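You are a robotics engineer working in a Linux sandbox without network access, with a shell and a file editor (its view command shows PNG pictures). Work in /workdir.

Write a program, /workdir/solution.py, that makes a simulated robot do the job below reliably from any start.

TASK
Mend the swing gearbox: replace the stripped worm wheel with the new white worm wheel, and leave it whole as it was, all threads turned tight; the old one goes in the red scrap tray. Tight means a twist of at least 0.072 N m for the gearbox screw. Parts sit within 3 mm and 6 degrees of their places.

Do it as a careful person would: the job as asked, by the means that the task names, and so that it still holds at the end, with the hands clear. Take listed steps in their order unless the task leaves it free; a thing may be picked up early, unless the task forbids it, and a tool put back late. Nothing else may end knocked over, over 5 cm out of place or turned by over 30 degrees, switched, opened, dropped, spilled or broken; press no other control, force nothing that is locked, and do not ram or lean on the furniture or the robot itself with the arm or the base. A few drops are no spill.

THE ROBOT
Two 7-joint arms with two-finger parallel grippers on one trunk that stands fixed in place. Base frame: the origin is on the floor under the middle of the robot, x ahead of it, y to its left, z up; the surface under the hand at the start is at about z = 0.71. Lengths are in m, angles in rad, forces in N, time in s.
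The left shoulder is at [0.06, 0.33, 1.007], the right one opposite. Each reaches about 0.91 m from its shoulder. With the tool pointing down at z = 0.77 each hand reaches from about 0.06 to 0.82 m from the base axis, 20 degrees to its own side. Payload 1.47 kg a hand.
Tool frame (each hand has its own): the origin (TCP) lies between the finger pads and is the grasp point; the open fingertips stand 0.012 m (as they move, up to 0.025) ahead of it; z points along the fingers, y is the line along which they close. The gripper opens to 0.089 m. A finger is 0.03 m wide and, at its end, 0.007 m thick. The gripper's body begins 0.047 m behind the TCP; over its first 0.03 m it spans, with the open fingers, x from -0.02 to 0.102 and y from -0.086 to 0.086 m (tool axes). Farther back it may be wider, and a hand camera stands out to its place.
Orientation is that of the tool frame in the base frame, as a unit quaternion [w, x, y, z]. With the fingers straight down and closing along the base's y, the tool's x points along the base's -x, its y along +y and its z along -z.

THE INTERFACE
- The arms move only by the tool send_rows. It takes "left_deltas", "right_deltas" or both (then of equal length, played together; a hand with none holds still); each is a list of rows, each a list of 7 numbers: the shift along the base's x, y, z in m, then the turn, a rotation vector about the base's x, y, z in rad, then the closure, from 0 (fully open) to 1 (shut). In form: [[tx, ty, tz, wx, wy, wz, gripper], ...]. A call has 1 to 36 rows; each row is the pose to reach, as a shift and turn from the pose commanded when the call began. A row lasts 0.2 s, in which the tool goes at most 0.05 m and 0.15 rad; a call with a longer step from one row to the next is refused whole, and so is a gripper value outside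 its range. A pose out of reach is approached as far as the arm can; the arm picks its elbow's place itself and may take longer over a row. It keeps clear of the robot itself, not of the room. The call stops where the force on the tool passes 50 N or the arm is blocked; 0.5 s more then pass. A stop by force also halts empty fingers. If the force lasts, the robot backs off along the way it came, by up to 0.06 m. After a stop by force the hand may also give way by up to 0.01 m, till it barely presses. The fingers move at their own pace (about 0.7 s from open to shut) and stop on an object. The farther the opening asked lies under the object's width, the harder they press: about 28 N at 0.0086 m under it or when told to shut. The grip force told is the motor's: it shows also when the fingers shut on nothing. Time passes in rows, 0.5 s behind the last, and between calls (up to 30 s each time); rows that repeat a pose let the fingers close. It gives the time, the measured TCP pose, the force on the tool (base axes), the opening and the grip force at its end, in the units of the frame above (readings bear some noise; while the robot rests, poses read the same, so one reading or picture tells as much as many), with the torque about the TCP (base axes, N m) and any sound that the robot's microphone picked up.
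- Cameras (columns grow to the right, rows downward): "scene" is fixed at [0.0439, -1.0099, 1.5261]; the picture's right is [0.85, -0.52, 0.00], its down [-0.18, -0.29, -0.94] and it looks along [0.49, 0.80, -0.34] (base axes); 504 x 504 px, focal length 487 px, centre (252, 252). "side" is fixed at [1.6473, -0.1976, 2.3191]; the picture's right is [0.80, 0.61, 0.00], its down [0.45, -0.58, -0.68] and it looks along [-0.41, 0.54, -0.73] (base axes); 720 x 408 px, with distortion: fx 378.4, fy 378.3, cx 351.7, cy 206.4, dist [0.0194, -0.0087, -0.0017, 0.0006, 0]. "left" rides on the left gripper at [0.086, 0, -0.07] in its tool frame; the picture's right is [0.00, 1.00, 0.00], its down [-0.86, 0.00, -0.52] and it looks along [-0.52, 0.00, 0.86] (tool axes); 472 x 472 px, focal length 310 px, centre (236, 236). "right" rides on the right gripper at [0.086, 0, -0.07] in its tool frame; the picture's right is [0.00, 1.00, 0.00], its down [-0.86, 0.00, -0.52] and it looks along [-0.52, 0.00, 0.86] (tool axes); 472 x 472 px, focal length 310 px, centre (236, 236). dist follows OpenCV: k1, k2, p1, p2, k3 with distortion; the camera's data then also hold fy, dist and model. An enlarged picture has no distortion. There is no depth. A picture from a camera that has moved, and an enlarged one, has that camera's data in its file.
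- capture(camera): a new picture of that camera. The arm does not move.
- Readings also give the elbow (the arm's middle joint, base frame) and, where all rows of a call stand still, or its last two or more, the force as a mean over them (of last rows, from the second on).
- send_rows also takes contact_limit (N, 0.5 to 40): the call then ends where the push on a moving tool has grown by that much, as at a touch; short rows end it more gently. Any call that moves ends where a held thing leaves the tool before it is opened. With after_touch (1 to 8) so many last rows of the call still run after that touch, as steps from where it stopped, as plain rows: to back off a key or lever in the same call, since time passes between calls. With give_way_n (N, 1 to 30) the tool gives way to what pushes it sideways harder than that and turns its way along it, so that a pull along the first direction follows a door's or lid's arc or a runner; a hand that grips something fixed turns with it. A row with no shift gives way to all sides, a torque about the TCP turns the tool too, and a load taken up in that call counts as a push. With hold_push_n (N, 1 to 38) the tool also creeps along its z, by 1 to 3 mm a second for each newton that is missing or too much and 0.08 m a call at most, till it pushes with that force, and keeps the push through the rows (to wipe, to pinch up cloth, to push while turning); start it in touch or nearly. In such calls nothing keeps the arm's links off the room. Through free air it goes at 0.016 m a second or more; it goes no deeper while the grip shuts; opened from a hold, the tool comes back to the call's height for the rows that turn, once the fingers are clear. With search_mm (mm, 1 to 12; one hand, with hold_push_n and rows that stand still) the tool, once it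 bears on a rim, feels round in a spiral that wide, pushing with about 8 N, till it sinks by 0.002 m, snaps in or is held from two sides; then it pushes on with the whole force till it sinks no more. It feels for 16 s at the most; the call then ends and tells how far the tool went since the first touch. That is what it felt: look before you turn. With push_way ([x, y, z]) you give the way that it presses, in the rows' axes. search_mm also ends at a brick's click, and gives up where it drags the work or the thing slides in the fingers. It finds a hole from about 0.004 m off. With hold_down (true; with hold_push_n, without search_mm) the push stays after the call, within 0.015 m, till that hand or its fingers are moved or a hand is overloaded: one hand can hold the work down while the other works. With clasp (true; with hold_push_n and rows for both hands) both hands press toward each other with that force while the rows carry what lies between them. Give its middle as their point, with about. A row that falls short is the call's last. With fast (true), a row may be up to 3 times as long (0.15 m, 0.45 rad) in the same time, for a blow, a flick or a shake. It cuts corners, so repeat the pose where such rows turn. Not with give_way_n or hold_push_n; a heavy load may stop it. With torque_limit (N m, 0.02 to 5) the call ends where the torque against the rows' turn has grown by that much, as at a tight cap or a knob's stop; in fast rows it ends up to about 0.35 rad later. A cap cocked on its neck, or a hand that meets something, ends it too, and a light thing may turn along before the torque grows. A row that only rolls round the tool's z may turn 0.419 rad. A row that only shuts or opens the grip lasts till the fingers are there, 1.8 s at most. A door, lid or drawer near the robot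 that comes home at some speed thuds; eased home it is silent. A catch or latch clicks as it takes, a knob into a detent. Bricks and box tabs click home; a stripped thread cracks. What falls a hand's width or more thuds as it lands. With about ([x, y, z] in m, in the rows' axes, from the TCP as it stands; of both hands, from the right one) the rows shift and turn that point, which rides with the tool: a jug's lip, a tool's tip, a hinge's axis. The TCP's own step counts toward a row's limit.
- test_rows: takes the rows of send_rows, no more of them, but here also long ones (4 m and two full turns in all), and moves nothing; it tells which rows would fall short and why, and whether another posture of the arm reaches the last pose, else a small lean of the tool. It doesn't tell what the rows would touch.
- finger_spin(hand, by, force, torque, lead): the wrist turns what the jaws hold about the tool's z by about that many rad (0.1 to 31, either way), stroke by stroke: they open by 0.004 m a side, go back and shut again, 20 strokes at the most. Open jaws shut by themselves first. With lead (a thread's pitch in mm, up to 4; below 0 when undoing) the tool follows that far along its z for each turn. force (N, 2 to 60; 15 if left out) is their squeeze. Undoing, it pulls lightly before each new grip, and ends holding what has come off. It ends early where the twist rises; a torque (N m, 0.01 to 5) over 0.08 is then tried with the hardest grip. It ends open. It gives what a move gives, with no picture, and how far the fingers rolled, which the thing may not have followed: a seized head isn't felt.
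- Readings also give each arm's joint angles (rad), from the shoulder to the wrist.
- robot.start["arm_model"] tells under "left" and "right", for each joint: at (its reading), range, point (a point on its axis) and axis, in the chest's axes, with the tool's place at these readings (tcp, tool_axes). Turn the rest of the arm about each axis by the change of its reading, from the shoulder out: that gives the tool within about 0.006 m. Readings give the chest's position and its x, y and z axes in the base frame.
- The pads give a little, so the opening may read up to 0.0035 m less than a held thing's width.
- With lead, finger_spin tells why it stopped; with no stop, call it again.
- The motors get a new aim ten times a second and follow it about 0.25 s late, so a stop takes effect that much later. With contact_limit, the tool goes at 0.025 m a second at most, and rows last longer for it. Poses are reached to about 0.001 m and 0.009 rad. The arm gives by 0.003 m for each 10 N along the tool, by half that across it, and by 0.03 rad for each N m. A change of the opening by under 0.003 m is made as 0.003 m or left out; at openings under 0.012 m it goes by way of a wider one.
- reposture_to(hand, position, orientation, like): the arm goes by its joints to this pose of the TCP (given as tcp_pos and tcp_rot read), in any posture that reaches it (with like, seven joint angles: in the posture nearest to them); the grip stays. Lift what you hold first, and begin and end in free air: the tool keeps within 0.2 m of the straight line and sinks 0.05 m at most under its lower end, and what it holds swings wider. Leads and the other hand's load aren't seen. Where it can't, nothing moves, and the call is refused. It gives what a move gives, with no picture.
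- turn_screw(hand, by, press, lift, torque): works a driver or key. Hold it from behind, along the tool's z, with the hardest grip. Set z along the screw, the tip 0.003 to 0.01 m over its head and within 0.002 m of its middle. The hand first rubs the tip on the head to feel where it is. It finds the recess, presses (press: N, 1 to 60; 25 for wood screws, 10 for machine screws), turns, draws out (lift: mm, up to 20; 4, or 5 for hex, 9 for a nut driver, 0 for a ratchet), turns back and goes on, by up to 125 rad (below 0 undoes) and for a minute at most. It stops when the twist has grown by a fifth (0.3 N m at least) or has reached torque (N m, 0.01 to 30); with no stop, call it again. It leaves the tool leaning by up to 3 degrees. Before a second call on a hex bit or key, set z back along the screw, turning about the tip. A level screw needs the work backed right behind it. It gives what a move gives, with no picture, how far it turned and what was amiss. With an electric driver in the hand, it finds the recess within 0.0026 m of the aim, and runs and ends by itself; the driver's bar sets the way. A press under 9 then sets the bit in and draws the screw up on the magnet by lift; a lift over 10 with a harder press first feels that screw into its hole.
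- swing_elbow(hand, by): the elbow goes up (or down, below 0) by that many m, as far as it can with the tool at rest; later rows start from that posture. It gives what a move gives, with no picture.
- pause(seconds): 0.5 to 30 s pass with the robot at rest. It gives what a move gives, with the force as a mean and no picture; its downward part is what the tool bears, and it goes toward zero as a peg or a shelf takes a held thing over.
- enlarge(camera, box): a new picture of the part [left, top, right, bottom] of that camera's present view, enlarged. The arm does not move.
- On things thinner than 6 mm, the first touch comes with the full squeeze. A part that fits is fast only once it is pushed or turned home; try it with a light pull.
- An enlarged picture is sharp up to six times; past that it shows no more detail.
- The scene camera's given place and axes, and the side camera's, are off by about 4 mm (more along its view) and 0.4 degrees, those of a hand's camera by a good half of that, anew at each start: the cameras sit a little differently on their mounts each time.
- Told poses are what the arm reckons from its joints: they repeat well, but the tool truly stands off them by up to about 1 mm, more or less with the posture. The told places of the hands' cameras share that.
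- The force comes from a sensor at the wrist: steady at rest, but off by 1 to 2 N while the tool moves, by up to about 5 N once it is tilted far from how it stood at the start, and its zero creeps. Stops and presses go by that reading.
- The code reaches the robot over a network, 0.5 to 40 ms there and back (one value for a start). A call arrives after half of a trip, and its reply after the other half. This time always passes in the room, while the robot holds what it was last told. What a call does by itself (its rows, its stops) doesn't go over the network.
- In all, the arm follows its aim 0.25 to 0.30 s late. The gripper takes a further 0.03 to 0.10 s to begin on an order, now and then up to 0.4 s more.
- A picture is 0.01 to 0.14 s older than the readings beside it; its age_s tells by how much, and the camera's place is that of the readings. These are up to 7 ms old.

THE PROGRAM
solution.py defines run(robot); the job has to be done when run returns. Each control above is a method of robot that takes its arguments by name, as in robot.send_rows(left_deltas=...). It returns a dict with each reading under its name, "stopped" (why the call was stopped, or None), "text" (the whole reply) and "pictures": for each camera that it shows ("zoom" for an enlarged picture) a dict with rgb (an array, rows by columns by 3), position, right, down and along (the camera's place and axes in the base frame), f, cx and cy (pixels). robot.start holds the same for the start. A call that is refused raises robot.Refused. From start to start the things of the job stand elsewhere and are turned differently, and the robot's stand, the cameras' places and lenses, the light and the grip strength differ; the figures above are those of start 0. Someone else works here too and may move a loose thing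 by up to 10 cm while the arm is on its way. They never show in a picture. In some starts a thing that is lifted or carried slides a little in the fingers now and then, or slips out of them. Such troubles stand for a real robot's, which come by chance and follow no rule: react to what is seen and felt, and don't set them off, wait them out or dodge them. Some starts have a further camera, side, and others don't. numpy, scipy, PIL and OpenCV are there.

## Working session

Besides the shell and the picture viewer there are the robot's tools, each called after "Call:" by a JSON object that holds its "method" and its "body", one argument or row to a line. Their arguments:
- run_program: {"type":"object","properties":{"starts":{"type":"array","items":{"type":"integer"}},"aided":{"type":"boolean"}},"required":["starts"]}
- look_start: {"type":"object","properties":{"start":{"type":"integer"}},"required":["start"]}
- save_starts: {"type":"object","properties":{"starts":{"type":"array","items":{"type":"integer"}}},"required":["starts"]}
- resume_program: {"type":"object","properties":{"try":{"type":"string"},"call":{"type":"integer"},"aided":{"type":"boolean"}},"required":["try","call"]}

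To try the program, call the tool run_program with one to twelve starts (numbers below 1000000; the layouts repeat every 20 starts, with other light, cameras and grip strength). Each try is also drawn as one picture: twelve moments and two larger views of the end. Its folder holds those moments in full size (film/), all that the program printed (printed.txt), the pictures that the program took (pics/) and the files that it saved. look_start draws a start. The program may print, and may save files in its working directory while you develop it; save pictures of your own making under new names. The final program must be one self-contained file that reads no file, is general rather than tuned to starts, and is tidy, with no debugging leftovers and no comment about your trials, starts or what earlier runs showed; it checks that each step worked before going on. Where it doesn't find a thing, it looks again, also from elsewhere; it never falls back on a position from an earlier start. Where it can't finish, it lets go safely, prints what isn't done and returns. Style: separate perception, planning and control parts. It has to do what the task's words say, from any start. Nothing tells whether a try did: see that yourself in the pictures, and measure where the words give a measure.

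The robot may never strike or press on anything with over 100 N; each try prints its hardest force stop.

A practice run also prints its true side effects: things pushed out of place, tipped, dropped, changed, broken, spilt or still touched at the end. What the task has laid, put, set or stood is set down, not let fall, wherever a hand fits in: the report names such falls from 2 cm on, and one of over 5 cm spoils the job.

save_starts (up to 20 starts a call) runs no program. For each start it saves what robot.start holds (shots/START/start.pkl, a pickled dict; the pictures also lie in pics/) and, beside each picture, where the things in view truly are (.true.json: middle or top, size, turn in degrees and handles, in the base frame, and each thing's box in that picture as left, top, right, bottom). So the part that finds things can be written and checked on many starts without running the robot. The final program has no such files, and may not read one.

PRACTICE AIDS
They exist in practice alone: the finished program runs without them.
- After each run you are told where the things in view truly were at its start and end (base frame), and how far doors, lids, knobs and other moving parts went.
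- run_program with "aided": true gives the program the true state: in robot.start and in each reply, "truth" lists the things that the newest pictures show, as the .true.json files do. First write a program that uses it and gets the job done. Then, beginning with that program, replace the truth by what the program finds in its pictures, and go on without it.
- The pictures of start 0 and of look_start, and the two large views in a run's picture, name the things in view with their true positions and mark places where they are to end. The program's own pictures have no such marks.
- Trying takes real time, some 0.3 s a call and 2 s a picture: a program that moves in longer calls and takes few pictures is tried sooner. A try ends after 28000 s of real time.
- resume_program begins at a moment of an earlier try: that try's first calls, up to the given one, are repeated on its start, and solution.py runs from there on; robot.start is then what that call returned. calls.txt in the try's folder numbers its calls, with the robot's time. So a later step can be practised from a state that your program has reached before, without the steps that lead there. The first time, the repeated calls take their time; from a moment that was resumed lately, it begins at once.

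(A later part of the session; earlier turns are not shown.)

```bash
cd /workdir && ls && ls runs | tail -5 && wc -l src/*.py && cat build.sh && grep -n "ATTEMPTS" src/*.py
```

```text
build.sh
pics
runs
shots
solution.py
src
start0
tmp
tools
052_start221
052_start231
052_start232
052_start246
052_start316
   218 src/a_head.py
   392 src/b_sight.py
   303 src/c_plan.py
   252 src/d_control.py
  1116 src/e_job.py
   119 src/z_dev.py
  2400 total
#!/bin/sh
cd /workdir/src
if [ "$1" = final ]; then cat a_head.py b_sight.py c_plan.py d_control.py e_job.py > ../solution.py
else cat a_head.py b_sight.py c_plan.py d_control.py e_job.py z_dev.py > ../solution.py; fi
python -c "import ast;exec(open('../solution.py').read())" && python ../tools/undef.py; wc -l ../solution.py
src/e_job.py:1041:ATTEMPTS = 6
src/e_job.py:1099:        for _ in range(ATTEMPTS):
```

```bash
cd /workdir && cat src/e_job.py
```

```text
# ---------------------------------------------------------------------------------------------
# Keeping track of the things on the bench
# ---------------------------------------------------------------------------------------------

@dataclass
class Standing:
    """A loose part: its top, the heading to grip it with, and whether its height is made sure of.

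    A part that has been handled counts as fallen until it is seen to stand upright.
    """
    top: np.ndarray
    heading: float
    gauged: bool = False
    fallen: bool = True


class Scout:
    """Takes the hands' cameras round the bench and keeps what they have shown.

    A part that is not among the loose ones sits on the spindle. lifts tells for each screw in the
    gearbox how far it stands over its seat; racked names the screws that stand in the rack; a screw
    is among the loose parts only when it has gone astray. cradle is how the screwdriver lies in its
    place on the board, and driver is how it was last seen.
    """

    def __init__(self, left, right):
        self.left, self.right = left, right
        self.gearbox = self.cradle = self.driver = self.bench = None
        self.lifts = {0: 0.0, 1: 0.0, 2: 0.0}
        self.racked = set()
        self.loose = {}
        self.spots = {}
        self.blocked = []

    def search(self, arm, name, near, recognise):
        """Look around a place from one lookout after the other till recognise(view) finds a thing."""
        for place, heading in lookouts(arm.side, near[:2]):
            arm.travel(place, heading)
            found = recognise(arm.look())
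            if found is not None:
                return found
        raise Missing(f"the {name} is not to be seen")

    def search_gearbox(self, near):
        def recognise(view):
            for top, _ in find_part(view, KNOB, at(near, KNOB.seat + KNOB.height), 0.3, count=4):
                close = self.right.look(at(top, HEAD_TOP), 0.075)
                top, score = find_part(close, KNOB, top, 0.008)[0]
                if score > 0.6 and find_pattern(close, SCREW_LAYOUT, self.marks(), top[:2], 0.006).count >= 2:
                    return top[:2]
            return None

        centre = self.search(self.right, "gearbox", near, recognise)
        for side in (1.2, 0.5, -0.5, -1.2):
            seen = self.sight_gearbox(centre, None, 0.012, azimuth("right", centre) + side)[1]
            if seen.count == 3:
                return seen
        raise Missing("the gearbox's three screws are not to be seen")

    def search_part(self, arm, part, near):
        def recognise(view):
            seen = [find_part(arm.look(top, 0.04), part, top, 0.008)[0]
                    for top, _ in find_part(view, part, near, 0.22, count=3)
                    if all(length(top[:2] - other[:2]) > 0.02 for other in self.others(part))]
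            top, score = max(seen, key=lambda sighting: sighting[1], default=(None, 0))
            return top if score > 0.8 else None

        return self.search(arm, part.name, near, recognise)

    def search_fallen(self, arm, part, near):
        """Search the bench for a part that may lie any way, passing over the things that are known."""
        blocks = fixtures(self.gearbox, self.cradle, self.driver)
        rack = laid_out(RACK_LAYOUT, rack_place(self.cradle), self.cradle.direction)
        known = [*self.others(part), *(at(rack[screw], RACK_TOP) for screw in self.racked),
                 *(at(hole, HEAD_TOP) for hole in self.gearbox.holes),
                 *map(self.driver.point, np.arange(0.01, 0.2, 0.01))]

        def is_new(view, place):
            apart = min(length(view.ground(view.pixel(top), place[2]) - place[:2]) for top in known)
            return apart > 0.01 and is_on_bench(self.cradle, place[:2]) and room_at(place + 0.02 * UP, blocks) > -0.003

        def recognise(view):
            places = [place for place in find_oddments(view, part, near, 0.28, count=30) if is_new(view, place)]
            leads = [self.make_out([arm.look(place, 0.035)], part, place) for place in places[:8]]
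            leads = sorted(filter(None, leads), key=lambda lead: -lead.score)[:3]
            return next(filter(None, (self.examine(arm, part, lead.middle) for lead in leads)), None)

        return self.search(arm, part.name, near, recognise)

    def examine(self, arm, part, near):
        """Look from close by how a part lies around a place; None if it is not there.

        Only the right camera is calibrated well enough for its views from two sides to be joined.
        """
        near, views = at(near, TABLE + part.shape.width / 2), []
        for heading in azimuth(arm.side, near) + np.array([-1.0, 1.2] if arm is self.right else [-1.0]):
            arm.travel(inspection_place(arm.side, near[:2], heading, near[2] + 0.03), heading, gap=0)
            views.append(arm.look(near, 0.04))
        return self.make_out(views, part, near)

    def make_out(self, views, part, near):
        blocks = fixtures(self.gearbox, self.cradle, self.driver)
        lying = find_lying(views, part, near, 0.016, floors_around(near[:2], blocks))
        return lying if lying.score > 0.7 and room_at(lying.middle + 0.01 * UP, blocks) > 0 else None

    def obstacles(self, part):
        """What the hand has to keep clear of while it gets at a part."""
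        loose = [Block(standing.top[:2], 0, (PLATE_EDGE if other is COVER else 0.014,) * 2, standing.top[2])
                 for other, standing in self.loose.items() if other is not part]
        return fixtures(self.gearbox, self.cradle, self.driver) + loose

    def others(self, part):
        """The tops of the loose parts but one."""
        return [standing.top for other, standing in self.loose.items() if other is not part]

    def lose(self, part, near):
        """Note that a part lies somewhere around a place."""
        self.loose[part] = Standing(at(near, TABLE + part.height), np.pi)

    def sight_driver(self, near):
        """Look for the driver from high above a place, to either side of it; None if it is not there."""
        heading, views = azimuth("right", near), []
        for aside in (-0.06, 0.06):
            self.right.travel(within_reach("right", near[:2] + aside * unit(heading + np.pi / 2), TABLE + 0.29), heading)
            views.append(self.right.look())
        return find_driver(views, near)

    def search_driver(self, near):
        def recognise(view):
            leads = find_handles(view, near, 0.3)
            return next(filter(None, (self.sight_driver(lead.point(0.05)) for lead in leads)), None)

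        return self.search(self.right, "screwdriver", near, recognise)

    def search_tray(self, near):
        return self.search(self.left, "tray", near, lambda view: find_tray(view, near, 0.3))

    def survey(self):
        """Find what the job needs, calibrate the right camera, and choose where to put parts down."""
        arm = self.right
        self.gearbox = self.search_gearbox(WORK_AREAS["right"])
        heading = square_heading(self.gearbox, azimuth("right", self.gearbox.centre) + np.pi / 2)
        arm.level += arm.feel_top(at(self.gearbox.centre, KNOB.seat + KNOB.height), heading)
        arm.stay(1)
        arm.sync()
        if not arm.camera.calibrate([self.inspect(heading), self.inspect(heading - np.pi)]):
            raise Unfinished("two views of the gearbox do not agree")

        self.driver = self.cradle = self.search_driver(WORK_AREAS["right"]).cradled()
        on_board = at(board_spot(self.cradle), BOARD_TOP + NEW_WHEEL.height)
        self.loose[NEW_WHEEL] = Standing(self.search_part(arm, NEW_WHEEL, on_board), np.pi, fallen=False)

        front = np.array([self.cradle.butt[0] - 0.1, self.gearbox.centre[1]])
        place = within_reach("right", front - [0.04, 0], LOOKOUT)
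        arm.travel(place, nearest_heading("right", place, np.pi), gap=0)
        grid = Grid(front, 0.3, 0.003)
        self.bench = grid, clutter(arm.look(), grid)

        self.inspect()
        for part in (OLD_WHEEL, COVER, COLLAR, KNOB, NEW_WHEEL):
            self.choose_spot(part)

    def choose_spot(self, part):
        """Choose where on the bench a part is put down; the left hand has to reach the stripped wheel."""
        def room(thing):
            return 0.055 if thing is COVER else 0.02

        taken = [(spot, room(other)) for other, spot in self.spots.items() if other is not part]
        taken += [(spot, 0.04) for spot in (*self.blocked, turning_place(self.cradle))]
        sides = ("left", "right") if part is OLD_WHEEL else ("right",)
        self.spots[part] = free_spot(*self.bench, self.gearbox, self.cradle, taken, room(part), sides)

    def marks(self):
        """What there is to see at each of the gearbox's three screw holes, and at what height."""
        hole = (THREADED_HOLE, HOUSING_TOP) if COVER in self.loose else (COVERED_HOLE, PLATE_TOP)
        return [(SCREW.rims, HEAD_TOP + self.lifts[screw]) if screw in self.lifts else hole for screw in range(3)]

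    def sight(self, layout, marks, near, within, axis, heading):
        """Look straight down on a place for a pattern; returns view and pattern."""
        arm = self.right
        arm.travel(inspection_place("right", near[:2], heading, near[2]), heading)
        view = arm.look(near, within + 0.05)
        return view, find_pattern(view, layout, marks, near[:2], within, axis)

    def sight_gearbox(self, near, axis, within, heading):
        return self.sight(SCREW_LAYOUT, self.marks(), at(near, PLATE_TOP), within, axis, heading)

    def inspect(self, heading=None):
        """Take the gearbox's place anew, looking round for it if it is gone; returns view and pattern."""
        known = self.gearbox
        heading = work_heading(known) if heading is None else heading
        view, seen = self.sight_gearbox(known.centre, known.axis, 0.012, heading)
        for guess in surroundings(known.centre, 0.08) if seen.count < 2 else ():
            seen = self.sight_gearbox(guess, known.axis, 0.05, heading)[1]
            if seen.count == 3:
                view, seen = self.sight_gearbox(seen.centre, seen.axis, 0.012, heading)
                break
        if seen.count < 2:
            raise Unfinished("the gearbox is not to be seen")
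        self.gearbox = seen
        return view, seen

    def inspect_rack(self):
        """The screw rack as it is now, and the heading to work at it with."""
        marks = [(SCREW.rims, BOARD_TOP + SCREW.height) if screw in self.racked else (PLAIN_HOLE, RACK_TOP)
                 for screw in range(3)]
        near, axis = at(rack_place(self.cradle), RACK_TOP), self.cradle.direction
        for aside, within in ((0, 0.014), (1, 0.014), (-1, 0.014), (0, 0.06)):
            heading = nearest_heading("right", near, axis + aside)
            seen = self.sight(RACK_LAYOUT, marks, near, within, axis, heading)[1]
            if seen.count == 3 or aside and seen.count == 2:
                return seen, heading
        raise Missing("the screw rack is not to be seen")

    def inspect_cover(self):
        """The loose cover's pose, by its three screw holes."""
        plate = self.loose[COVER].top + (PLATE - COVER.height) * UP
        for aside in (0, 1.2, -1.2):
            heading = nearest_heading("right", plate, self.loose[COVER].heading + aside)
            seen = self.sight(SCREW_LAYOUT, [(PLAIN_HOLE, plate[2])] * 3, plate, 0.005, None, heading)[1]
            if seen.count == 3:
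                return seen
        raise Missing("the cover's screw holes are not to be seen")

    def hover(self, arm, part, top, aside=0.0):
        """Look at a part from above its top or from beside that; returns view, top and score."""
        heading = nearest_heading(arm.side, top, self.loose[part].heading)
        across = unit(heading + np.pi / 2)
        place = at(top[:2] - aside * across * np.sign(across @ unit(azimuth(arm.side, top))), top[2] + HOVER)
        arm.travel(place, heading, CRUISE if length(top[:2] - arm.aim[:2]) > 0.07 else 0, part.open_gap)
        view = arm.look(top, 0.035)
        return (view, *find_part(view, part, top, 0.018)[0])

    def locate(self, arm, part):
        """Take the place of a loose part anew, and leave the hand hovering over it."""
        known = self.loose[part]
        for _ in range(5):
            view, top, score = self.hover(arm, part, known.top)
            if score > 0.8 and known.gauged and length(top - known.top) < 0.009:
                known.top = top
                return known
            if score > 0.8:
                side_view, side_top, score = self.hover(arm, part, top, aside=0.06)
                top = crossing([(view, top), (side_view, side_top)])
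            known.gauged = score > 0.8 and -0.005 < top[2] - part.height - TABLE < 0.03
            known.top = top if known.gauged else self.search_part(arm, part, known.top)
        raise Missing(f"the {part.name} is not to be seen from close by")

    def locate_fallen(self, arm, part):
        """How a part lies; it is searched for if it is not where it was."""
        known = self.loose[part]
        lying = self.examine(arm, part, known.top) or self.search_fallen(arm, part, known.top)
        known.top = lying.middle + (part.height - part.shape.extent(0)) * UP
        return lying

    def locate_driver(self):
        """How the driver lies; it is searched for if it is not where it was."""
        self.driver = self.sight_driver(self.driver.point(0.05)) or self.search_driver(self.cradle.butt)
        return self.driver


# ---------------------------------------------------------------------------------------------
# Handling the parts
# ---------------------------------------------------------------------------------------------

SNAP_WAY = 0.0015
ROUNDS = 7


class Gleaner:
    """Picks up a part that has fallen, whichever way it lies, and turns it over bit by bit.

    middle is where the middle of the part last seized is in the tool's axes.
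    """

    def __init__(self, scout):
        self.scout, self.right = scout, scout.right
        self.carried = self.middle = None
        self.misses = 0

    def next_pinch(self, arm, part, lying):
        """The best grip on a part, or the next best for each time that the fingers have missed."""
        choices = pinches(arm.side, part, lying, self.scout.obstacles(part))
        self.misses += 1
        return choices[(self.misses - 1) % len(choices)]

    def seize(self, arm, part, lying):
        """Grip a fallen part and lift it; returns the grip."""
        pinch = self.next_pinch(arm, part, lying)
        arm.travel(pinch.place + 0.02 * UP, pinch.heading, gap=pinch.gap)
        if arm.touch(pinch.place, 2, slow=0.02):
            arm.move(arm.aim + 0.001 * UP, steady=True)
        if arm.place[2] < pinch.place[2] + 0.004:
            arm.grip(0)
        if not arm.holds(pinch.width, play=0.0025 if pinch.righting else 0.7 * pinch.width):
            arm.grip(pinch.gap)
            raise Missing(f"the fingers do not get at the fallen {part.name}")
< truncated lines 299-770 >
...finished("the screwdriver's tip is not to be seen")

    def aim_at(self, screw):
        """Bring the driver's tip just over a screw's head."""
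        head = at(self.scout.gearbox.holes[screw], HEAD_TOP + self.scout.lifts[screw])
        heading = azimuth("right", head) + 1.4
        self.measure_tip(heading)
        self.carry_tip(head + 0.03 * UP, heading)
        head, score = find_part(self.right.look(head, 0.02), SCREW, head, 0.006, by_colour=False)[0]
        if score < 0.6:
            raise Unfinished("a screw's head is not to be seen")
        for _ in range(5):
            self.bring_tip(head + 0.006 * UP, heading)
            if length((self.tip_place - head)[:2]) < 0.0008:
                break

    def loosen(self, screw):
        self.aim_at(screw)
        self.right.turn_screw(by=-4, press=PRESS, lift=4)
        self.bring_tip(self.tip_place + 0.02 * UP, self.right.heading)

    def tighten(self, screw):
        """Drive a screw home and turn on till the wrist feels it tight; tells whether it did."""
        arm, tight = self.right, False
        self.aim_at(screw)
        if "twist" in arm.turn_screw(by=60, press=PRESS, lift=4, torque=0.12):
            slack = arm.twist
            arm.stay(5, hold_push_n=PRESS)
            while arm.roll < 2.85 and arm.twist - slack < TIGHT_TWIST:
                arm.move(heading=arm.heading - 0.1, dwell=1, steady=True)
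            tight = arm.twist - slack >= TIGHT_TWIST and self.tip_place[2] < HEAD_TOP
            self.scout.lifts[screw] = 0.0
            arm.move(heading=arm.heading + 0.05, steady=True)
        self.bring_tip(self.tip_place + 0.02 * UP, arm.heading)
        return tight


class Screws:
    """The cover's three screws: the fingers spin and carry them, the driver makes them tight."""

    def __init__(self, scout, fitter, driver):
        self.scout, self.right, self.driver = scout, scout.right, driver
        self.fitter, self.gleaner = fitter, fitter.gleaner
        self.carried = None
        self.slack = [0, 1, 2]

    def sight(self, screw):
        """The gearbox as it is now, with a screw seen in its hole."""
        gearbox = self.scout.inspect()[1]
        if not gearbox.visible[screw]:
            self.lose(screw, gearbox.holes[screw])
            raise Missing("a screw is not in its hole")
        return gearbox

    def close_in(self, screw):
        """Bring the open fingers down around a screw's head till they touch the cover; returns their place."""
        arm, gearbox = self.right, self.sight(screw)
        xy = gearbox.holes[screw]
        arm.travel(at(xy, HEAD_TOP + FINGERTIP + 0.014), screw_heading(gearbox, screw),
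                   SPINDLE_TOP + FINGERTIP + 0.015, SCREW.open_gap)
        arm.touch(at(xy, PLATE_TOP + FINGERTIP - 0.003), 3)
        if abs(arm.place[2] - FINGERTIP - PLATE_TOP) > 0.0025:
            raise Unfinished("the fingers do not get down around a screw's head")
        return at(xy, arm.place[2])

    def stroke(self, low, way):
        """Turn a screw by one stroke of the wrist, up (way 1) or down (-1); tells whether the fingers hold it."""
        arm, gap = self.right, SCREW.open_gap
        first, last = (azimuth("right", low) + end * way * HALF_STROKE for end in (-1, 1))
        start, end = (low, low + STROKE_RISE * UP)[::way]
        try:
            arm.follow([arm.pose(gap=gap), arm.pose(start, first, gap=gap),
                        arm.pose(start, first, gap=0), arm.pose(end, last, gap=0)], steady=True)
        except Unfinished:
            arm.grip(gap)
            return False
        return arm.laden

    def spin(self, screw, way, strokes):
        """Turn a screw in its thread by some strokes, and feel how high it then stands."""
        arm, lifts = self.right, self.scout.lifts
        plate = self.close_in(screw)
        arm.move(plate + 0.0006 * UP, steady=True)
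        for _ in range(strokes):
            if not self.stroke(plate + 0.0006 * UP, way):
                break
        arm.grip(SCREW.open_gap)
        arm.rise(HEAD_TOP + FINGERTIP + 0.014)
        arm.grip(0)
        arm.touch(plate + lifts[screw] * (way > 0) * UP, 2)
        lifts[screw] = float(np.clip(arm.place[2] - plate[2] - 0.003, 0, THREAD))
        arm.rest()

    def undo(self, screw):
        """Turn a screw up to the last turns of its thread; the driver starts one that the fingers cannot."""
        lifts = self.scout.lifts
        for tries in range(6):
            before = lifts[screw]
            if before > THREAD / 2:
                return
            self.spin(screw, 1, int((THREAD - 0.0012 - before) / STROKE_RISE))
            if tries >= 2 and lifts[screw] < before + 0.0005:
                self.driver.fetch()
                self.driver.loosen(screw)
                self.driver.put_down()
        raise Unfinished("a screw does not come loose")

    def draw_out(self, screw):
        """Turn an undone screw on, with a light pull after each stroke, till it comes away in the fingers."""
        arm = self.right
        low = self.close_in(screw) + (HEAD + THREAD - SCREW.depth) * UP
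        self.lose(screw, low)
        arm.move(low, steady=True)
        for _ in range(9):
            if not self.stroke(low, 1):
                break
            if arm.draw_up(0.004, 2.5, 0.0007):
                del self.scout.loose[SCREW]
                self.carried, arm.hang = screw, SCREW.hang
                return
        arm.grip(SCREW.open_gap)
        raise Unfinished("a screw does not come out of its hole")

    def pluck(self, screw):
        """Take a screw out of the rack by its head."""
        arm = self.right
        rack, heading = self.scout.inspect_rack()
        top = at(rack.places[screw], BOARD_TOP + SCREW.height)
        arm.travel(top + (FINGERTIP + 0.03) * UP, heading, gap=SCREW.open_gap)
        self.lose(screw, top)
        self.fitter.grasp(arm, SCREW, top, heading)
        del self.scout.loose[SCREW]
        self.carried = screw
        arm.rise(arm.aim[2] + 0.012, step=0.004)

    def lose(self, screw, near):
        """Note that it is no longer sure where a screw is."""
        self.scout.lifts.pop(screw, None)
        self.scout.racked.discard(screw)
        self.scout.lose(SCREW, near)
        self.carried = None

    def is_in_hole(self, screw):
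        """Look whether a screw stands in its hole of the gearbox or of the rack, and note where."""
        scout = self.scout
        scout.lifts[screw] = THREAD
        if scout.inspect()[1].scores[screw] > 0.7:
            return True
        del scout.lifts[screw]
        scout.racked.add(screw)
        if scout.inspect_rack()[0].scores[screw] > 0.7:
            return True
        scout.racked.remove(screw)
        return False

    def seize_fallen(self):
        """Get the fallen screw into the right hand in such a way that leaning stands it up; returns its tilt."""
        for _ in range(ROUNDS):
            lying = self.scout.locate_fallen(self.right, SCREW)
            pinch = self.gleaner.seize(self.right, SCREW, lying)
            if pinch.righting and lying.tilt < np.pi / 2:
                return lying.tilt
            self.gleaner.turn_over(lying, pinch)
        raise Unfinished("a fallen screw cannot be turned over")

    def retrieve(self, screw):
        """If a screw has gone astray, find it; one that has fallen is stood in its hole of the gearbox."""
        scout, gleaner = self.scout, self.gleaner
        if SCREW not in scout.loose:
            return
        if not self.is_in_hole(screw):
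            tilt, hole = self.seize_fallen(), scout.gearbox.holes[screw]
            heading = gleaner.lean_heading(at(hole, PLATE_TOP + 0.008), tilt)
            beside = hole + 0.006 * unit(bearing(scout.gearbox.centre - hole))
            gleaner.lean_over(at(beside, PLATE_TOP + SCREW.shape.extent(0) + 0.008), heading, tilt)
            self.touch_tip()
            self.feel_in(hole - beside, 0.004)
            scout.lose(SCREW, hole)
            gleaner.withdraw()
            if not self.is_in_hole(screw):
                raise Unfinished("a screw does not stay in its hole")
        del scout.loose[SCREW]

    def touch_tip(self):
        """Touch the held screw's tip down beside a hole, which gauges its length."""
        if not self.right.touch(self.right.aim - 0.022 * UP, 2, slow=0.022):
            raise Unfinished("a screw's tip is not to be felt")

    def feel_in(self, shift, depth):
        """From where its tip has touched, shift the held screw over a hole and feel it in."""
        arm = self.right
        beside, rim = arm.aim, arm.place[2]
        arm.follow([arm.pose(at(beside, rim + 0.003)), *[arm.pose(at(beside[:2] + shift, rim + 0.003))] * 2])
        if not arm.feel_down(rim - depth, 2, 0.0012, rings=4):
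            arm.rise(CRUISE)
            raise Unfinished("a screw does not go into its hole")

    def insert(self, hole, depth, beside, heading):
        """Stand the carried screw in a hole; beside is a direction in which the hole's rim is wide."""
        arm, offset = self.right, 0.008 * unit(beside)
        arm.travel(hole + at(offset, arm.hang + 0.015), heading)
        if not arm.holds(SCREW.width):
            raise Slipped("a screw has slipped from the hand")
        self.touch_tip()
        top = at(arm.place, hole[2] + SCREW.height)
        seen, score = find_part(arm.look(top, 0.02), HELD_SCREW, top, 0.012, by_colour=False)[0]
        if score > 0.6 and length(seen - top) > 0.002:
            offset = offset + (seen - top)[:2]
        self.feel_in(-offset, depth)
        arm.grip(SCREW.open_gap)
        self.carried = None
        arm.rise(CRUISE)

    def park(self):
        """Stand the carried screw, if there is one, in the rack."""
        screw = self.carried
        if screw is not None and self.right.holds(SCREW.width):
            rack, heading = self.scout.inspect_rack()
            inward = rack.axis + np.pi * (screw == 2)
            self.insert(at(rack.holes[screw], RACK_TOP), RACK_TOP - BOARD_TOP, inward, heading)
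            self.scout.racked.add(screw)
        elif screw is not None:
            self.lose(screw, self.right.place)

    def take_out(self, screw):
        scout = self.scout
        self.retrieve(screw)
        if screw in scout.lifts:
            self.undo(screw)
            self.draw_out(screw)
        self.park()

    def put_in(self, screw):
        """Stand a screw in its hole of the gearbox, unless it is there."""
        scout = self.scout
        self.retrieve(screw)
        if screw in scout.racked:
            self.pluck(screw)
        if self.carried is not None:
            gearbox = scout.inspect()[1]
            hole = gearbox.holes[screw]
            self.insert(at(hole, PLATE_TOP), PLATE_TOP - SCREW.seat, bearing(gearbox.centre - hole),
                        screw_heading(gearbox, screw))
            scout.lifts[screw] = THREAD

    def run_down(self, screw):
        """Spin a screw most of the way home."""
        lifts = self.scout.lifts
        self.put_in(screw)
        for _ in range(3):
            self.spin(screw, -1, int(lifts[screw] / STROKE_RISE) - 1)
            if lifts[screw] < THREAD / 2:
                self.sight(screw)
                return
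        raise Unfinished("a screw does not take its thread")

    def tighten(self):
        if self.slack:
            self.scout.inspect()
            self.driver.fetch()
        while self.slack:
            if not any(self.driver.tighten(self.slack[0]) for _ in range(2)):
                raise Unfinished("a screw could not be turned tight")
            del self.slack[0]
        self.driver.put_down()


# ---------------------------------------------------------------------------------------------
# The job
# ---------------------------------------------------------------------------------------------

ATTEMPTS = 6


class Job:
    """The steps of the repair in their order; each can be begun again after the hands let go."""

    def __init__(self, robot):
        self.troubles = (Unfinished, robot.Refused)
        self.left, self.right = Arm(robot, "left"), Arm(robot, "right")
        self.scout = Scout(self.left, self.right)
        self.gleaner = Gleaner(self.scout)
        self.fitter = Fitter(self.scout, self.gleaner)
        self.driver = Screwdriver(self.scout)
        self.screws = Screws(self.scout, self.fitter, self.driver)

    def steps(self):
        fitter, screws = self.fitter, self.screws
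        return [
            ("find the gearbox, the new wheel and the screwdriver", self.survey),
            ("stand the new wheel ready on the bench", partial(fitter.remove, NEW_WHEEL)),
            ("pull off the knob", partial(fitter.remove, KNOB)),
            *((f"take out screw {screw + 1}", partial(screws.take_out, screw)) for screw in range(3)),
            ("lift off the cover", partial(fitter.remove, COVER)),
            ("take out the collar", partial(fitter.remove, COLLAR)),
            ("take out the stripped wheel and put it in the tray", partial(fitter.scrap, OLD_WHEEL)),
            ("put in the new wheel", partial(fitter.mount, NEW_WHEEL)),
            ("put in the collar", partial(fitter.mount, COLLAR)),
            ("put on the cover", fitter.mount_cover),
            *((f"put in screw {screw + 1}", partial(screws.put_in, screw)) for screw in range(3)),
            *((f"run down screw {screw + 1}", partial(screws.run_down, screw)) for screw in range(3)),
            ("turn the screws tight", screws.tighten),
            ("press on the knob", fitter.mount_knob),
            ("see that the screwdriver is back in its cradle", self.driver.tidy),
        ]

    def survey(self):
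        self.left.rest()
        self.right.rest()
        self.scout.survey()

    def tried(self, action):
        """Do an action; tells whether it worked, and prints why if it did not."""
        try:
            action()
        except self.troubles as trouble:
            print(f"Trouble: {trouble}.")
            return False
        return True

    def let_go(self):
        """Put down whatever the hands hold, and bring them clear of the work."""
        for arm in (self.left, self.right):
            arm.stay(3)
        for action in (self.gleaner.park, self.fitter.park, self.screws.park, self.driver.put_down,
                       self.left.rest, self.right.rest):
            any(self.tried(action) for _ in range(2))

    def attempt(self, step):
        for _ in range(ATTEMPTS):
            if self.tried(step):
                return True
            self.let_go()
        return False

    def run(self, steps):
        for done, (_, step) in enumerate(steps):
            if not self.attempt(step):
                print("Not done: " + "; ".join(name for name, _ in steps[done:]) + ".")
                return
        self.tried(self.right.rest)
        print("The gearbox is mended.")


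def run(robot):
    job = Job(robot)
    job.run(job.steps())
```

```bash
cd /workdir && sed -n 296,560p src/e_job.py
```

```text
        if not arm.holds(pinch.width, play=0.0025 if pinch.righting else 0.7 * pinch.width):
            arm.grip(pinch.gap)
            raise Missing(f"the fingers do not get at the fallen {part.name}")
        self.carried, self.misses = (arm, part), 0
        self.middle = (lying.middle - arm.place) @ arm.axes * [1, 0, 1]
        arm.rise(arm.aim[2] + 0.03, step=0.01)
        return pinch

    def lean_heading(self, point, angle):
        """A heading at which the right hand, coming from its rest, can lean over a point with the seized part."""
        arm, blocks = self.right, self.scout.obstacles(self.carried[1])
        arm.rest()
        for heading in leaning_headings(point, self.middle, angle, arm.opening, blocks):
            if arm.can_follow([arm.pose(*leaning(point + rise * UP, self.middle, heading, share * angle))
                               for rise, share in ((0.16, 0), (0.04, 0), (0.04, 1), (0, 1), (0.06, 1), (0.06, 0))]):
                return heading
        raise Unfinished("there is no room to turn a fallen part over")

    def lean_over(self, point, heading, angle):
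        """Bring the seized part's middle to a point, with the fingers raised by an angle."""
        arm = self.carried[0]
        arm.travel(leaning(point + 0.02 * UP, self.middle, heading, 0)[0], heading)
        arm.move(*leaning(point + 0.02 * UP, self.middle, heading, angle))
        arm.move(arm.aim - 0.02 * UP, dwell=2)
        arm.unloaded = arm.force

    def withdraw(self):
        """Open the fingers, draw them back along themselves, and bring them upright above the part."""
        arm = self.carried[0]
        self.carried = None
        arm.grip(arm.opening + 0.009)
        arm.move(arm.aim - 0.035 * arm.axes[:, 2], step=0.01)
        arm.rise(arm.aim[2] + 0.05)
        arm.move(lean=np.zeros(3))
        arm.rest()

    def lay(self, xy, heading, angle=0.0):
        """Lower the seized part till it is borne, and let go of it."""
        arm, part = self.carried
        self.lean_over(at(xy, TABLE + 0.04), nearest_heading(arm.side, xy, heading), angle)
        if not arm.touch(arm.aim - 0.042 * UP, 2, slow=np.inf):
            raise Unfinished(f"the {part.name} is not borne where it was to lie")
        self.scout.lose(part, xy)
        self.withdraw()

    def turn_over(self, lying, pinch):
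        """Lay the seized part down nearer to upright, or else so that the next grip can turn it."""
        xy, angle = turning_place(self.scout.cradle), min(lying.tilt, MOST_LEAN) * pinch.righting
        self.lay(xy, self.lean_heading(at(xy, TABLE + 0.01), angle) + pinch.twist, angle)

    def stand_up(self, part):
        """Get a fallen part to stand upright in the open."""
        scout = self.scout
        for _ in range(ROUNDS):
            lying = scout.locate_fallen(self.right, part)
            if lying.tilt == 0 and is_in_the_open(lying.middle[:2], scout.gearbox, scout.cradle):
                standing = scout.loose[part]
                standing.heading, standing.fallen = self.next_pinch(self.right, part, lying).heading, False
                return
            self.turn_over(lying, self.seize(self.right, part, lying))
        raise Unfinished(f"the {part.name} does not stand up")

    def park(self):
        """Lay the seized part, if there is one, on the bench."""
        if self.carried:
            (arm, part), scout = self.carried, self.scout
            if arm.laden:
                self.lay(scout.spots[OLD_WHEEL if part is SCREW else part], work_heading(scout.gearbox))
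            else:
                scout.lose(part, arm.place)
                self.carried = None


class Fitter:
    """Takes parts off the spindle, stands them on the bench, and puts them on the spindle.

    fits tells for each part the hand's heading, from the gearbox's axis, with which it goes on.
    """

    def __init__(self, scout, gleaner):
        self.scout, self.left, self.right, self.gleaner = scout, scout.left, scout.right, gleaner
        self.fits = {}
        self.carried = None

    def grasp(self, arm, part, top, heading):
        """From above a part, go down around it and grip it."""
        grasp = top + (FINGERTIP - part.depth) * UP
        arm.move(top + (FINGERTIP + 0.012) * UP, heading, np.zeros(3), part.open_gap)
        if arm.touch(grasp, 4) and arm.place[2] > grasp[2] + 0.003:
            raise Unfinished(f"the fingers met something beside the {part.name}")
        arm.grip(0)
        if not arm.holds(part.width):
            arm.grip(part.open_gap)
            raise Missing(f"the fingers did not find the {part.name}")
        arm.hang = arm.place[2] - top[2] + part.height

    def grasp_on_spindle(self, part, heading):
        arm, gearbox = self.right, self.scout.gearbox
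        top = at(gearbox.centre, part.seat + part.height)
        arm.travel(at(top, SPINDLE_TOP + FINGERTIP + 0.035), heading, gap=part.open_gap)
        self.grasp(arm, part, top, heading)
        self.fits[part] = arm.measured()[1] - gearbox.axis

    def check_hold(self, part):
        """Make sure that a part is in the right hand and has not slid in it."""
        arm = self.right
        top = arm.place + (FINGERTIP - part.depth) * arm.axes[:, 2]
        seen, score = find_part(arm.look(top, 0.025), part, top, 0.008, by_colour=False)[0]
        if not arm.holds(part.width):
            raise Slipped(f"the {part.name} is not in the hand")
        if score > 0.7 and length(seen - top) > 0.0025:
            raise Unfinished(f"the {part.name} has slid in the fingers")

    def pull_knob(self):
        """Pull the knob loose with the right hand while the left one holds the gearbox down."""
        left, right = self.left, self.right
        for hold in hold_downs(self.scout.gearbox):
            route = [left.pose(hold.backed_off(*distances), hold.heading, hold.lean, 0)
                     for distances in ((0.1, 0.17), (0.03, 0.03), (0, 0.01))]
            halfway = left.pose((left.aim + route[0][0]) / 2, (left.heading + hold.heading) / 2, hold.lean / 2, 0)
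            if left.can_follow([halfway, *route, left.pose(hold.backed_off(0, -0.008), hold.heading, hold.lean)]):
                break
        else:
            raise Unfinished("the left hand cannot get to the gearbox to hold it down")
        self.grasp_on_spindle(KNOB, nearest_heading("right", hold.press, hold.side + np.pi))
        try:
            left.follow(route)
            if not left.touch(hold.backed_off(0, -0.01), 5):
                raise Unfinished("the left hand does not bear on the gearbox")
            left.stay(7, hold_push_n=24, push_way=[0, 0, -1], hold_down=True)
            seated = right.aim
            if not right.draw_up(0.005, 36, 0.002):
                right.move(seated)
                raise Unfinished("the knob does not come off")
        except Unfinished:
            right.grip(KNOB.open_gap)
            raise
        finally:
            left.follow(route[::-1])
            left.rest()

    def lift_off(self, part):
        """Draw the part in the right hand up off the spindle; one that is held back is left on it."""
        arm, start = self.right, self.right.aim
        if arm.touch(start + 0.012 * UP, 15) or arm.pull > 2.5:
            arm.move(start, step=0.002)
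            arm.grip(part.open_gap)
            raise Unfinished(f"the {part.name} does not come off")
        arm.rise(part.clear, step=0.012)
        if not arm.holds(part.width):
            raise Slipped(f"the {part.name} has slipped from the hand")
        self.scout.lose(part, arm.aim)
        self.carried = arm, part

    def take_off(self, part):
        self.scout.inspect()
        if part is KNOB:
            self.pull_knob()
        else:
            self.grasp_on_spindle(part, work_heading(self.scout.gearbox))
        self.lift_off(part)

    def pick_up(self, arm, part):
        if self.scout.loose[part].fallen and part.shape:
            self.gleaner.stand_up(part)
        self.scout.loose[part].fallen = True
        standing = self.scout.locate(arm, part)
        if part is COVER:
            cover = self.scout.inspect_cover()
            standing.heading = cover_heading(self.scout.gearbox, cover)
            self.fits[part] = standing.heading - cover.axis
            self.scout.locate(arm, part)
        self.grasp(arm, part, standing.top, nearest_heading(arm.side, standing.top, standing.heading))
        if part in self.fits:
            self.fits[part] += wrap(arm.measured()[1] - standing.heading)
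        self.carried, self.gleaner.misses = (arm, part), 0
        arm.rise(arm.aim[2] + 0.025, step=0.01)

    def fetch(self, arm, part):
        """Get a part into the hand; if it is not where it was thought, it is next sought elsewhere."""
        scout = self.scout
        if self.carried == (arm, part):
            return
        if part in scout.loose:
            self.pick_up(arm, part)
            return
        try:
            self.take_off(part)
        except Missing:
            scout.lose(part, scout.gearbox.centre)
            raise

    def set_down(self, xy, floor):
        """Stand the carried part on the bench or in the tray, and see that it stands there."""
        arm, part = self.carried
        z = floor + part.hang
        arm.travel(at(xy, z + 0.045), nearest_heading(arm.side, xy, arm.heading), part.clear)
        if arm.touch(at(xy, z - 0.005), 3) and arm.place[2] > z + 0.012:
            self.scout.blocked.append(xy)
            self.scout.choose_spot(part)
            raise Unfinished(f"something is in the way of the {part.name}")
        standing = self.scout.loose[part] = Standing(at(xy, floor + part.height), arm.measured()[1])
        arm.grip(part.open_gap)
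        self.carried = None
        arm.rise(standing.top[2] + HOVER)
        top, score = find_part(arm.look(standing.top, 0.035), part, standing.top, 0.014)[0]
        if score < 0.8:
            raise Unfinished(f"the {part.name} does not stand where it was put")
        standing.top, standing.gauged, standing.fallen = top, True, False

    def park(self):
        """Stand the carried part on its spot of the bench; one that slipped over the spindle is sought there."""
        if not self.carried:
            return
        (arm, part), scout = self.carried, self.scout
        if arm.holds(part.width):
            self.set_down(scout.spots[part], TABLE)
            return
        self.carried = None
        if length(arm.place[:2] - scout.gearbox.centre) < 0.005:
            del scout.loose[part]
        else:
            scout.lose(part, arm.place)

    def square_cover(self):
        """Turn the cover, held just over the housing, till its edge is in line with the screw holes."""
        arm = self.right
        facing = square_heading(self.scout.gearbox, arm.heading)
        for _ in range(3):
            foot = arm.place - COVER.hang * UP
            seen = find_edge(arm.look(foot + at(PLATE_EDGE * unit(facing), 0), 0.03), foot, PLATE_EDGE, facing)
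            if seen is None or abs(facing - seen) < 0.004:
                return
            arm.move(heading=arm.heading + facing - seen, dwell=2, steady=True)

    def put_on(self, part):
        """Bring the carried part to its seat on the spindle; the hand still holds it afterwards."""
        arm, scout = self.right, self.scout
        gearbox = scout.inspect()[1]
        heading = nearest_heading("right", gearbox.centre, gearbox.axis + self.fits[part]) if part in self.fits else None
        arm.move(at(gearbox.centre, part.clear), heading)
        self.check_hold(part)
        arm.move(at(gearbox.centre, SPINDLE_TOP + 0.004 + part.hang), dwell=1)
        del scout.loose[part]
        self.carried = None
        seat = part.seat + arm.hang
        if part is COVER and arm.feel_down(seat + 0.008, 4, 0.002, borne=False):
            self.square_cover()
            arm.bear(at(-unit(gearbox.axis), 0), 1.5)
        if not arm.feel_down(seat + SNAP_WAY * (part is KNOB), 4, 0.0012 if part is COVER else 0.0025):
            self.lift_off(part)
            raise Unfinished(f"the {part.name} does not go down to its seat")

    def release(self, part):
        self.right.grip(part.open_gap)
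        self.right.rise(CRUISE)

    def remove(self, part):
        self.fetch(self.right, part)
        self.park()

    def mount(self, part):
        self.fetch(self.right, part)
        self.put_on(part)
        self.release(part)
```

```bash
cd /workdir && sed -n 560,775p src/e_job.py
```

```text
        self.release(part)

    def mount_cover(self):
        """Put the cover on; see that its holes lie over the threaded ones, and feel that it lies flat."""
        self.mount(COVER)
        housing = self.scout.gearbox
        heading = work_heading(housing)
        seen = self.scout.sight_gearbox(housing.centre, housing.axis, 0.005, heading)[1]
        corner = at(min(laid_out(MOTOR_CORNERS, housing.centre, housing.axis), key=partial(stretch, "right")), PLATE_TOP)
        if (seen.count < 2 or abs(wrap(seen.axis - housing.axis)) > 0.025
                or self.right.feel_top(corner, nearest_heading("right", corner, housing.axis + np.pi / 2)) > 0.001):
            self.grasp_on_spindle(COVER, heading)
            self.lift_off(COVER)
            raise Unfinished("the cover does not sit true on the housing")

    def mount_knob(self):
        """Set the knob on the spindle, press on it till it snaps home, and try it with a light pull."""
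        arm = self.right
        if KNOB in self.scout.loose:
            self.mount(KNOB)
        gearbox = self.scout.inspect()[1]
        arm.feel_top(at(gearbox.centre, KNOB.seat + KNOB.height), work_heading(gearbox))
        arm.press(40, "snap")
        self.grasp_on_spindle(KNOB, arm.heading)
        seated = arm.aim
        fast = not arm.draw_up(0.003, 3, 0.0007)
        arm.move(seated, steady=True)
        self.release(KNOB)
        if not fast:
            raise Unfinished("the knob does not snap home")

    def scrap(self, part):
        """Bring a part to the tray; the right hand puts it within the reach of the left one."""
        scout, left = self.scout, self.left
        if part not in scout.loose or stretch("left", scout.loose[part].top) > 0.675:
            self.remove(part)
        self.right.rest()
        tray = scout.search_tray(WORK_AREAS["left"])
        if scout.loose[part].fallen:
            lying = scout.locate_fallen(left, part)
            if length(lying.middle[:2] - tray) > 0.05:
                self.gleaner.seize(left, part, lying)
                self.gleaner.lay(tray, np.pi)
                scout.locate_fallen(left, part)
        else:
            scout.loose[part].heading = np.pi
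            self.fetch(left, part)
            left.rise(part.clear)
            self.set_down(scout.search_tray(tray), TRAY_FLOOR)
        if length(scout.search_tray(tray) - scout.loose[part].top[:2]) > 0.05:
            raise Unfinished(f"the {part.name} is not in the tray")
        left.rest()


# ---------------------------------------------------------------------------------------------
# Working the screws
# ---------------------------------------------------------------------------------------------

PRESS = 17
TIGHT_TWIST = 0.18


class Screwdriver:
    """Brings the driver into the right hand, works it, and lays it back in its cradle.

    The right hand can pick it up only by the side, but has to work it from behind: the left hand
    holds it by its neck while the right one changes between the two grips. The handle is oval, so
    that its width between the fingers depends on how it has rolled.
    """

    def __init__(self, scout):
        self.scout, self.left, self.right = scout, scout.left, scout.right
        self.taken = self.from_behind = False
        self.tip = DRIVER_REACH * UP
        self.misses = 0

    @property
    def neck(self):
        return handover_place(self.scout.cradle)

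    def is_in(self, arm):
        return self.taken and arm.holds(HANDLE_WIDTH, play=0.008)

    def lift(self, place, heading, lean):
        """Take the lying driver by its handle, with the fingers at a place or as near to it as they get."""
        right = self.right
        right.travel(place + 0.045 * UP, heading, place[2] + 0.16, HANDLE_GAP)
        if right.move(lean=lean, contact_limit=8) or right.touch(place, 4, slow=0.02):
            right.move(right.aim + 0.003 * UP)
        if right.place[2] < place[2] + 0.015:
            right.grip(0)
        self.taken, self.from_behind = True, False
        if not self.is_in(right):
            right.grip(HANDLE_GAP)
            raise Missing("the fingers did not find the screwdriver")
        right.rise(right.aim[2] + 0.04 + 0.08 * length(lean), step=0.01)

    def lay(self, *grip):
        right, (place, heading, _) = self.right, handle_pose(self.scout.cradle, *grip)
        right.travel(place + 0.035 * UP, heading)
        right.touch(place - 0.009 * UP, 3, slow=0.024)
        right.grip(HANDLE_GAP)
        right.rise(CRUISE)
        self.scout.driver, self.taken = self.scout.cradle, False

    def tidy(self):
        """See that the driver lies in its cradle, and bring it there if it does not."""
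        scout = self.scout
        for _ in range(4):
            if scout.locate_driver().lies_like(scout.cradle):
                return
            seen = scout.locate_driver()
            grips = handle_grips(seen, scout.cradle, fixtures(scout.gearbox, scout.cradle))
            grip = grips[self.misses % len(grips)]
            place, heading, lean = handle_pose(seen, *grip)
            self.misses += 1
            self.lift(place - 0.005 * UP, heading, lean)
            self.misses = 0
            self.lay(*grip)
        raise Unfinished("the screwdriver does not lie in its cradle")

    def hand_to_left(self):
        left, right = self.left, self.right
        if self.from_behind:
            self.raise_tip()
            right.move(self.neck + 0.06 * UP, -np.pi / 2, np.zeros(3))
        else:
            place, lean = crosswise_pose(self.neck)
            right.travel(self.neck + [0.02, -0.19, -0.05], -np.pi / 2)
            right.follow([right.pose(place - [0, 0.05, 0], lean=lean), right.pose(place, lean=lean)])
        left.travel(self.neck + [0, 0.26, 0.02], np.pi / 2, gap=0.06)
        left.move(self.neck + [0, 0.16, 0], lean=[-np.pi / 2, 0, 0])
        left.move(self.neck + [0, 0.06, 0])
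        left.touch(self.neck + [0, 0.008, 0], 4)
        left.grip(0)
        if not self.is_in(left):
            self.withdraw_left()
            raise Missing("the left hand has missed the screwdriver")
        right.grip(0.055)

    def withdraw_left(self):
        self.left.grip(0.06)
        self.left.move(self.neck + [0, 0.16, 0])
        self.left.rest()

    def take_from_left(self, from_behind):
        right = self.right
        place, lean = (self.neck + 0.06 * UP, np.zeros(3)) if from_behind else crosswise_pose(self.neck)
        right.move(place, lean=lean, dwell=2)
        right.grip(0)
        if not self.is_in(right):
            right.grip(0.055)
            raise Missing("the right hand has missed the screwdriver")
        self.from_behind = from_behind
        self.withdraw_left()

    def fetch(self):
        if not self.is_in(self.left) and not self.is_in(self.right):
            self.tidy()
            self.lift(*handle_pose(self.scout.driver.cradled()))
        if self.is_in(self.right) and not self.from_behind:
            self.hand_to_left()
        if not self.is_in(self.right):
            self.take_from_left(from_behind=True)

    def put_down(self):
        """Lay the driver in its cradle if a hand holds it."""
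        right = self.right
        if self.is_in(right) and self.from_behind:
            self.hand_to_left()
        if self.is_in(self.left):
            self.take_from_left(from_behind=False)
        if self.is_in(right):
            if length(right.lean) > 1:
                right.follow([right.pose(right.aim - [0, 0.05, 0]),
                              right.pose(self.neck + [0.02, -0.19, -0.05], lean=np.zeros(3))])
            self.lay()

    @property
    def tip_place(self):
        return self.right.place + self.right.axes @ self.tip

    def bring_tip(self, goal, heading, dwell=0):
        place, lean = driver_pose(goal, self.tip, heading)
        self.right.move(place, heading, lean, dwell=dwell)

    def raise_tip(self):
        self.bring_tip(at(self.tip_place, max(self.tip_place[2], TIP_CRUISE)), self.right.heading)

    def carry_tip(self, goal, heading):
        self.raise_tip()
        self.bring_tip(at(goal, TIP_CRUISE), heading)
        self.bring_tip(goal, heading, dwell=1)

    def measure_tip(self, heading):
        """Find the driver's tip in the tool's axes: its length by touch, the rest by sight."""
        arm, board = self.right, board_spot(self.scout.cradle)
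        self.carry_tip(at(board, BOARD_TOP + 0.03), heading)
        if not arm.touch(arm.aim - 0.042 * UP, 2, slow=0.02):
            raise Unfinished("the screwdriver's tip is not to be felt")
        ahead = (arm.place[2] - BOARD_TOP + 0.0005) / -arm.axes[2, 2]
        for aside in (0.02, -0.02):
            self.bring_tip(at(board + aside * unit(heading), BOARD_TOP + 0.06), heading, dwell=1)
            near = arm.place + ahead * arm.axes[:, 2]
            view = arm.look(near, 0.02)
            pixel = find_tip(view, near)
            if pixel is not None:
                eye, ray = (view.eye - arm.place) @ arm.axes, view.ray(pixel) @ arm.axes
                self.tip = eye + ray * (ahead - eye[2]) / ray[2]
                return
        raise Unfinished("the screwdriver's tip is not to be seen")

    def aim_at(self, screw):
        """Bring the driver's tip just over a screw's head."""
        head = at(self.scout.gearbox.holes[screw], HEAD_TOP + self.scout.lifts[screw])
        heading = azimuth("right", head) + 1.4
```

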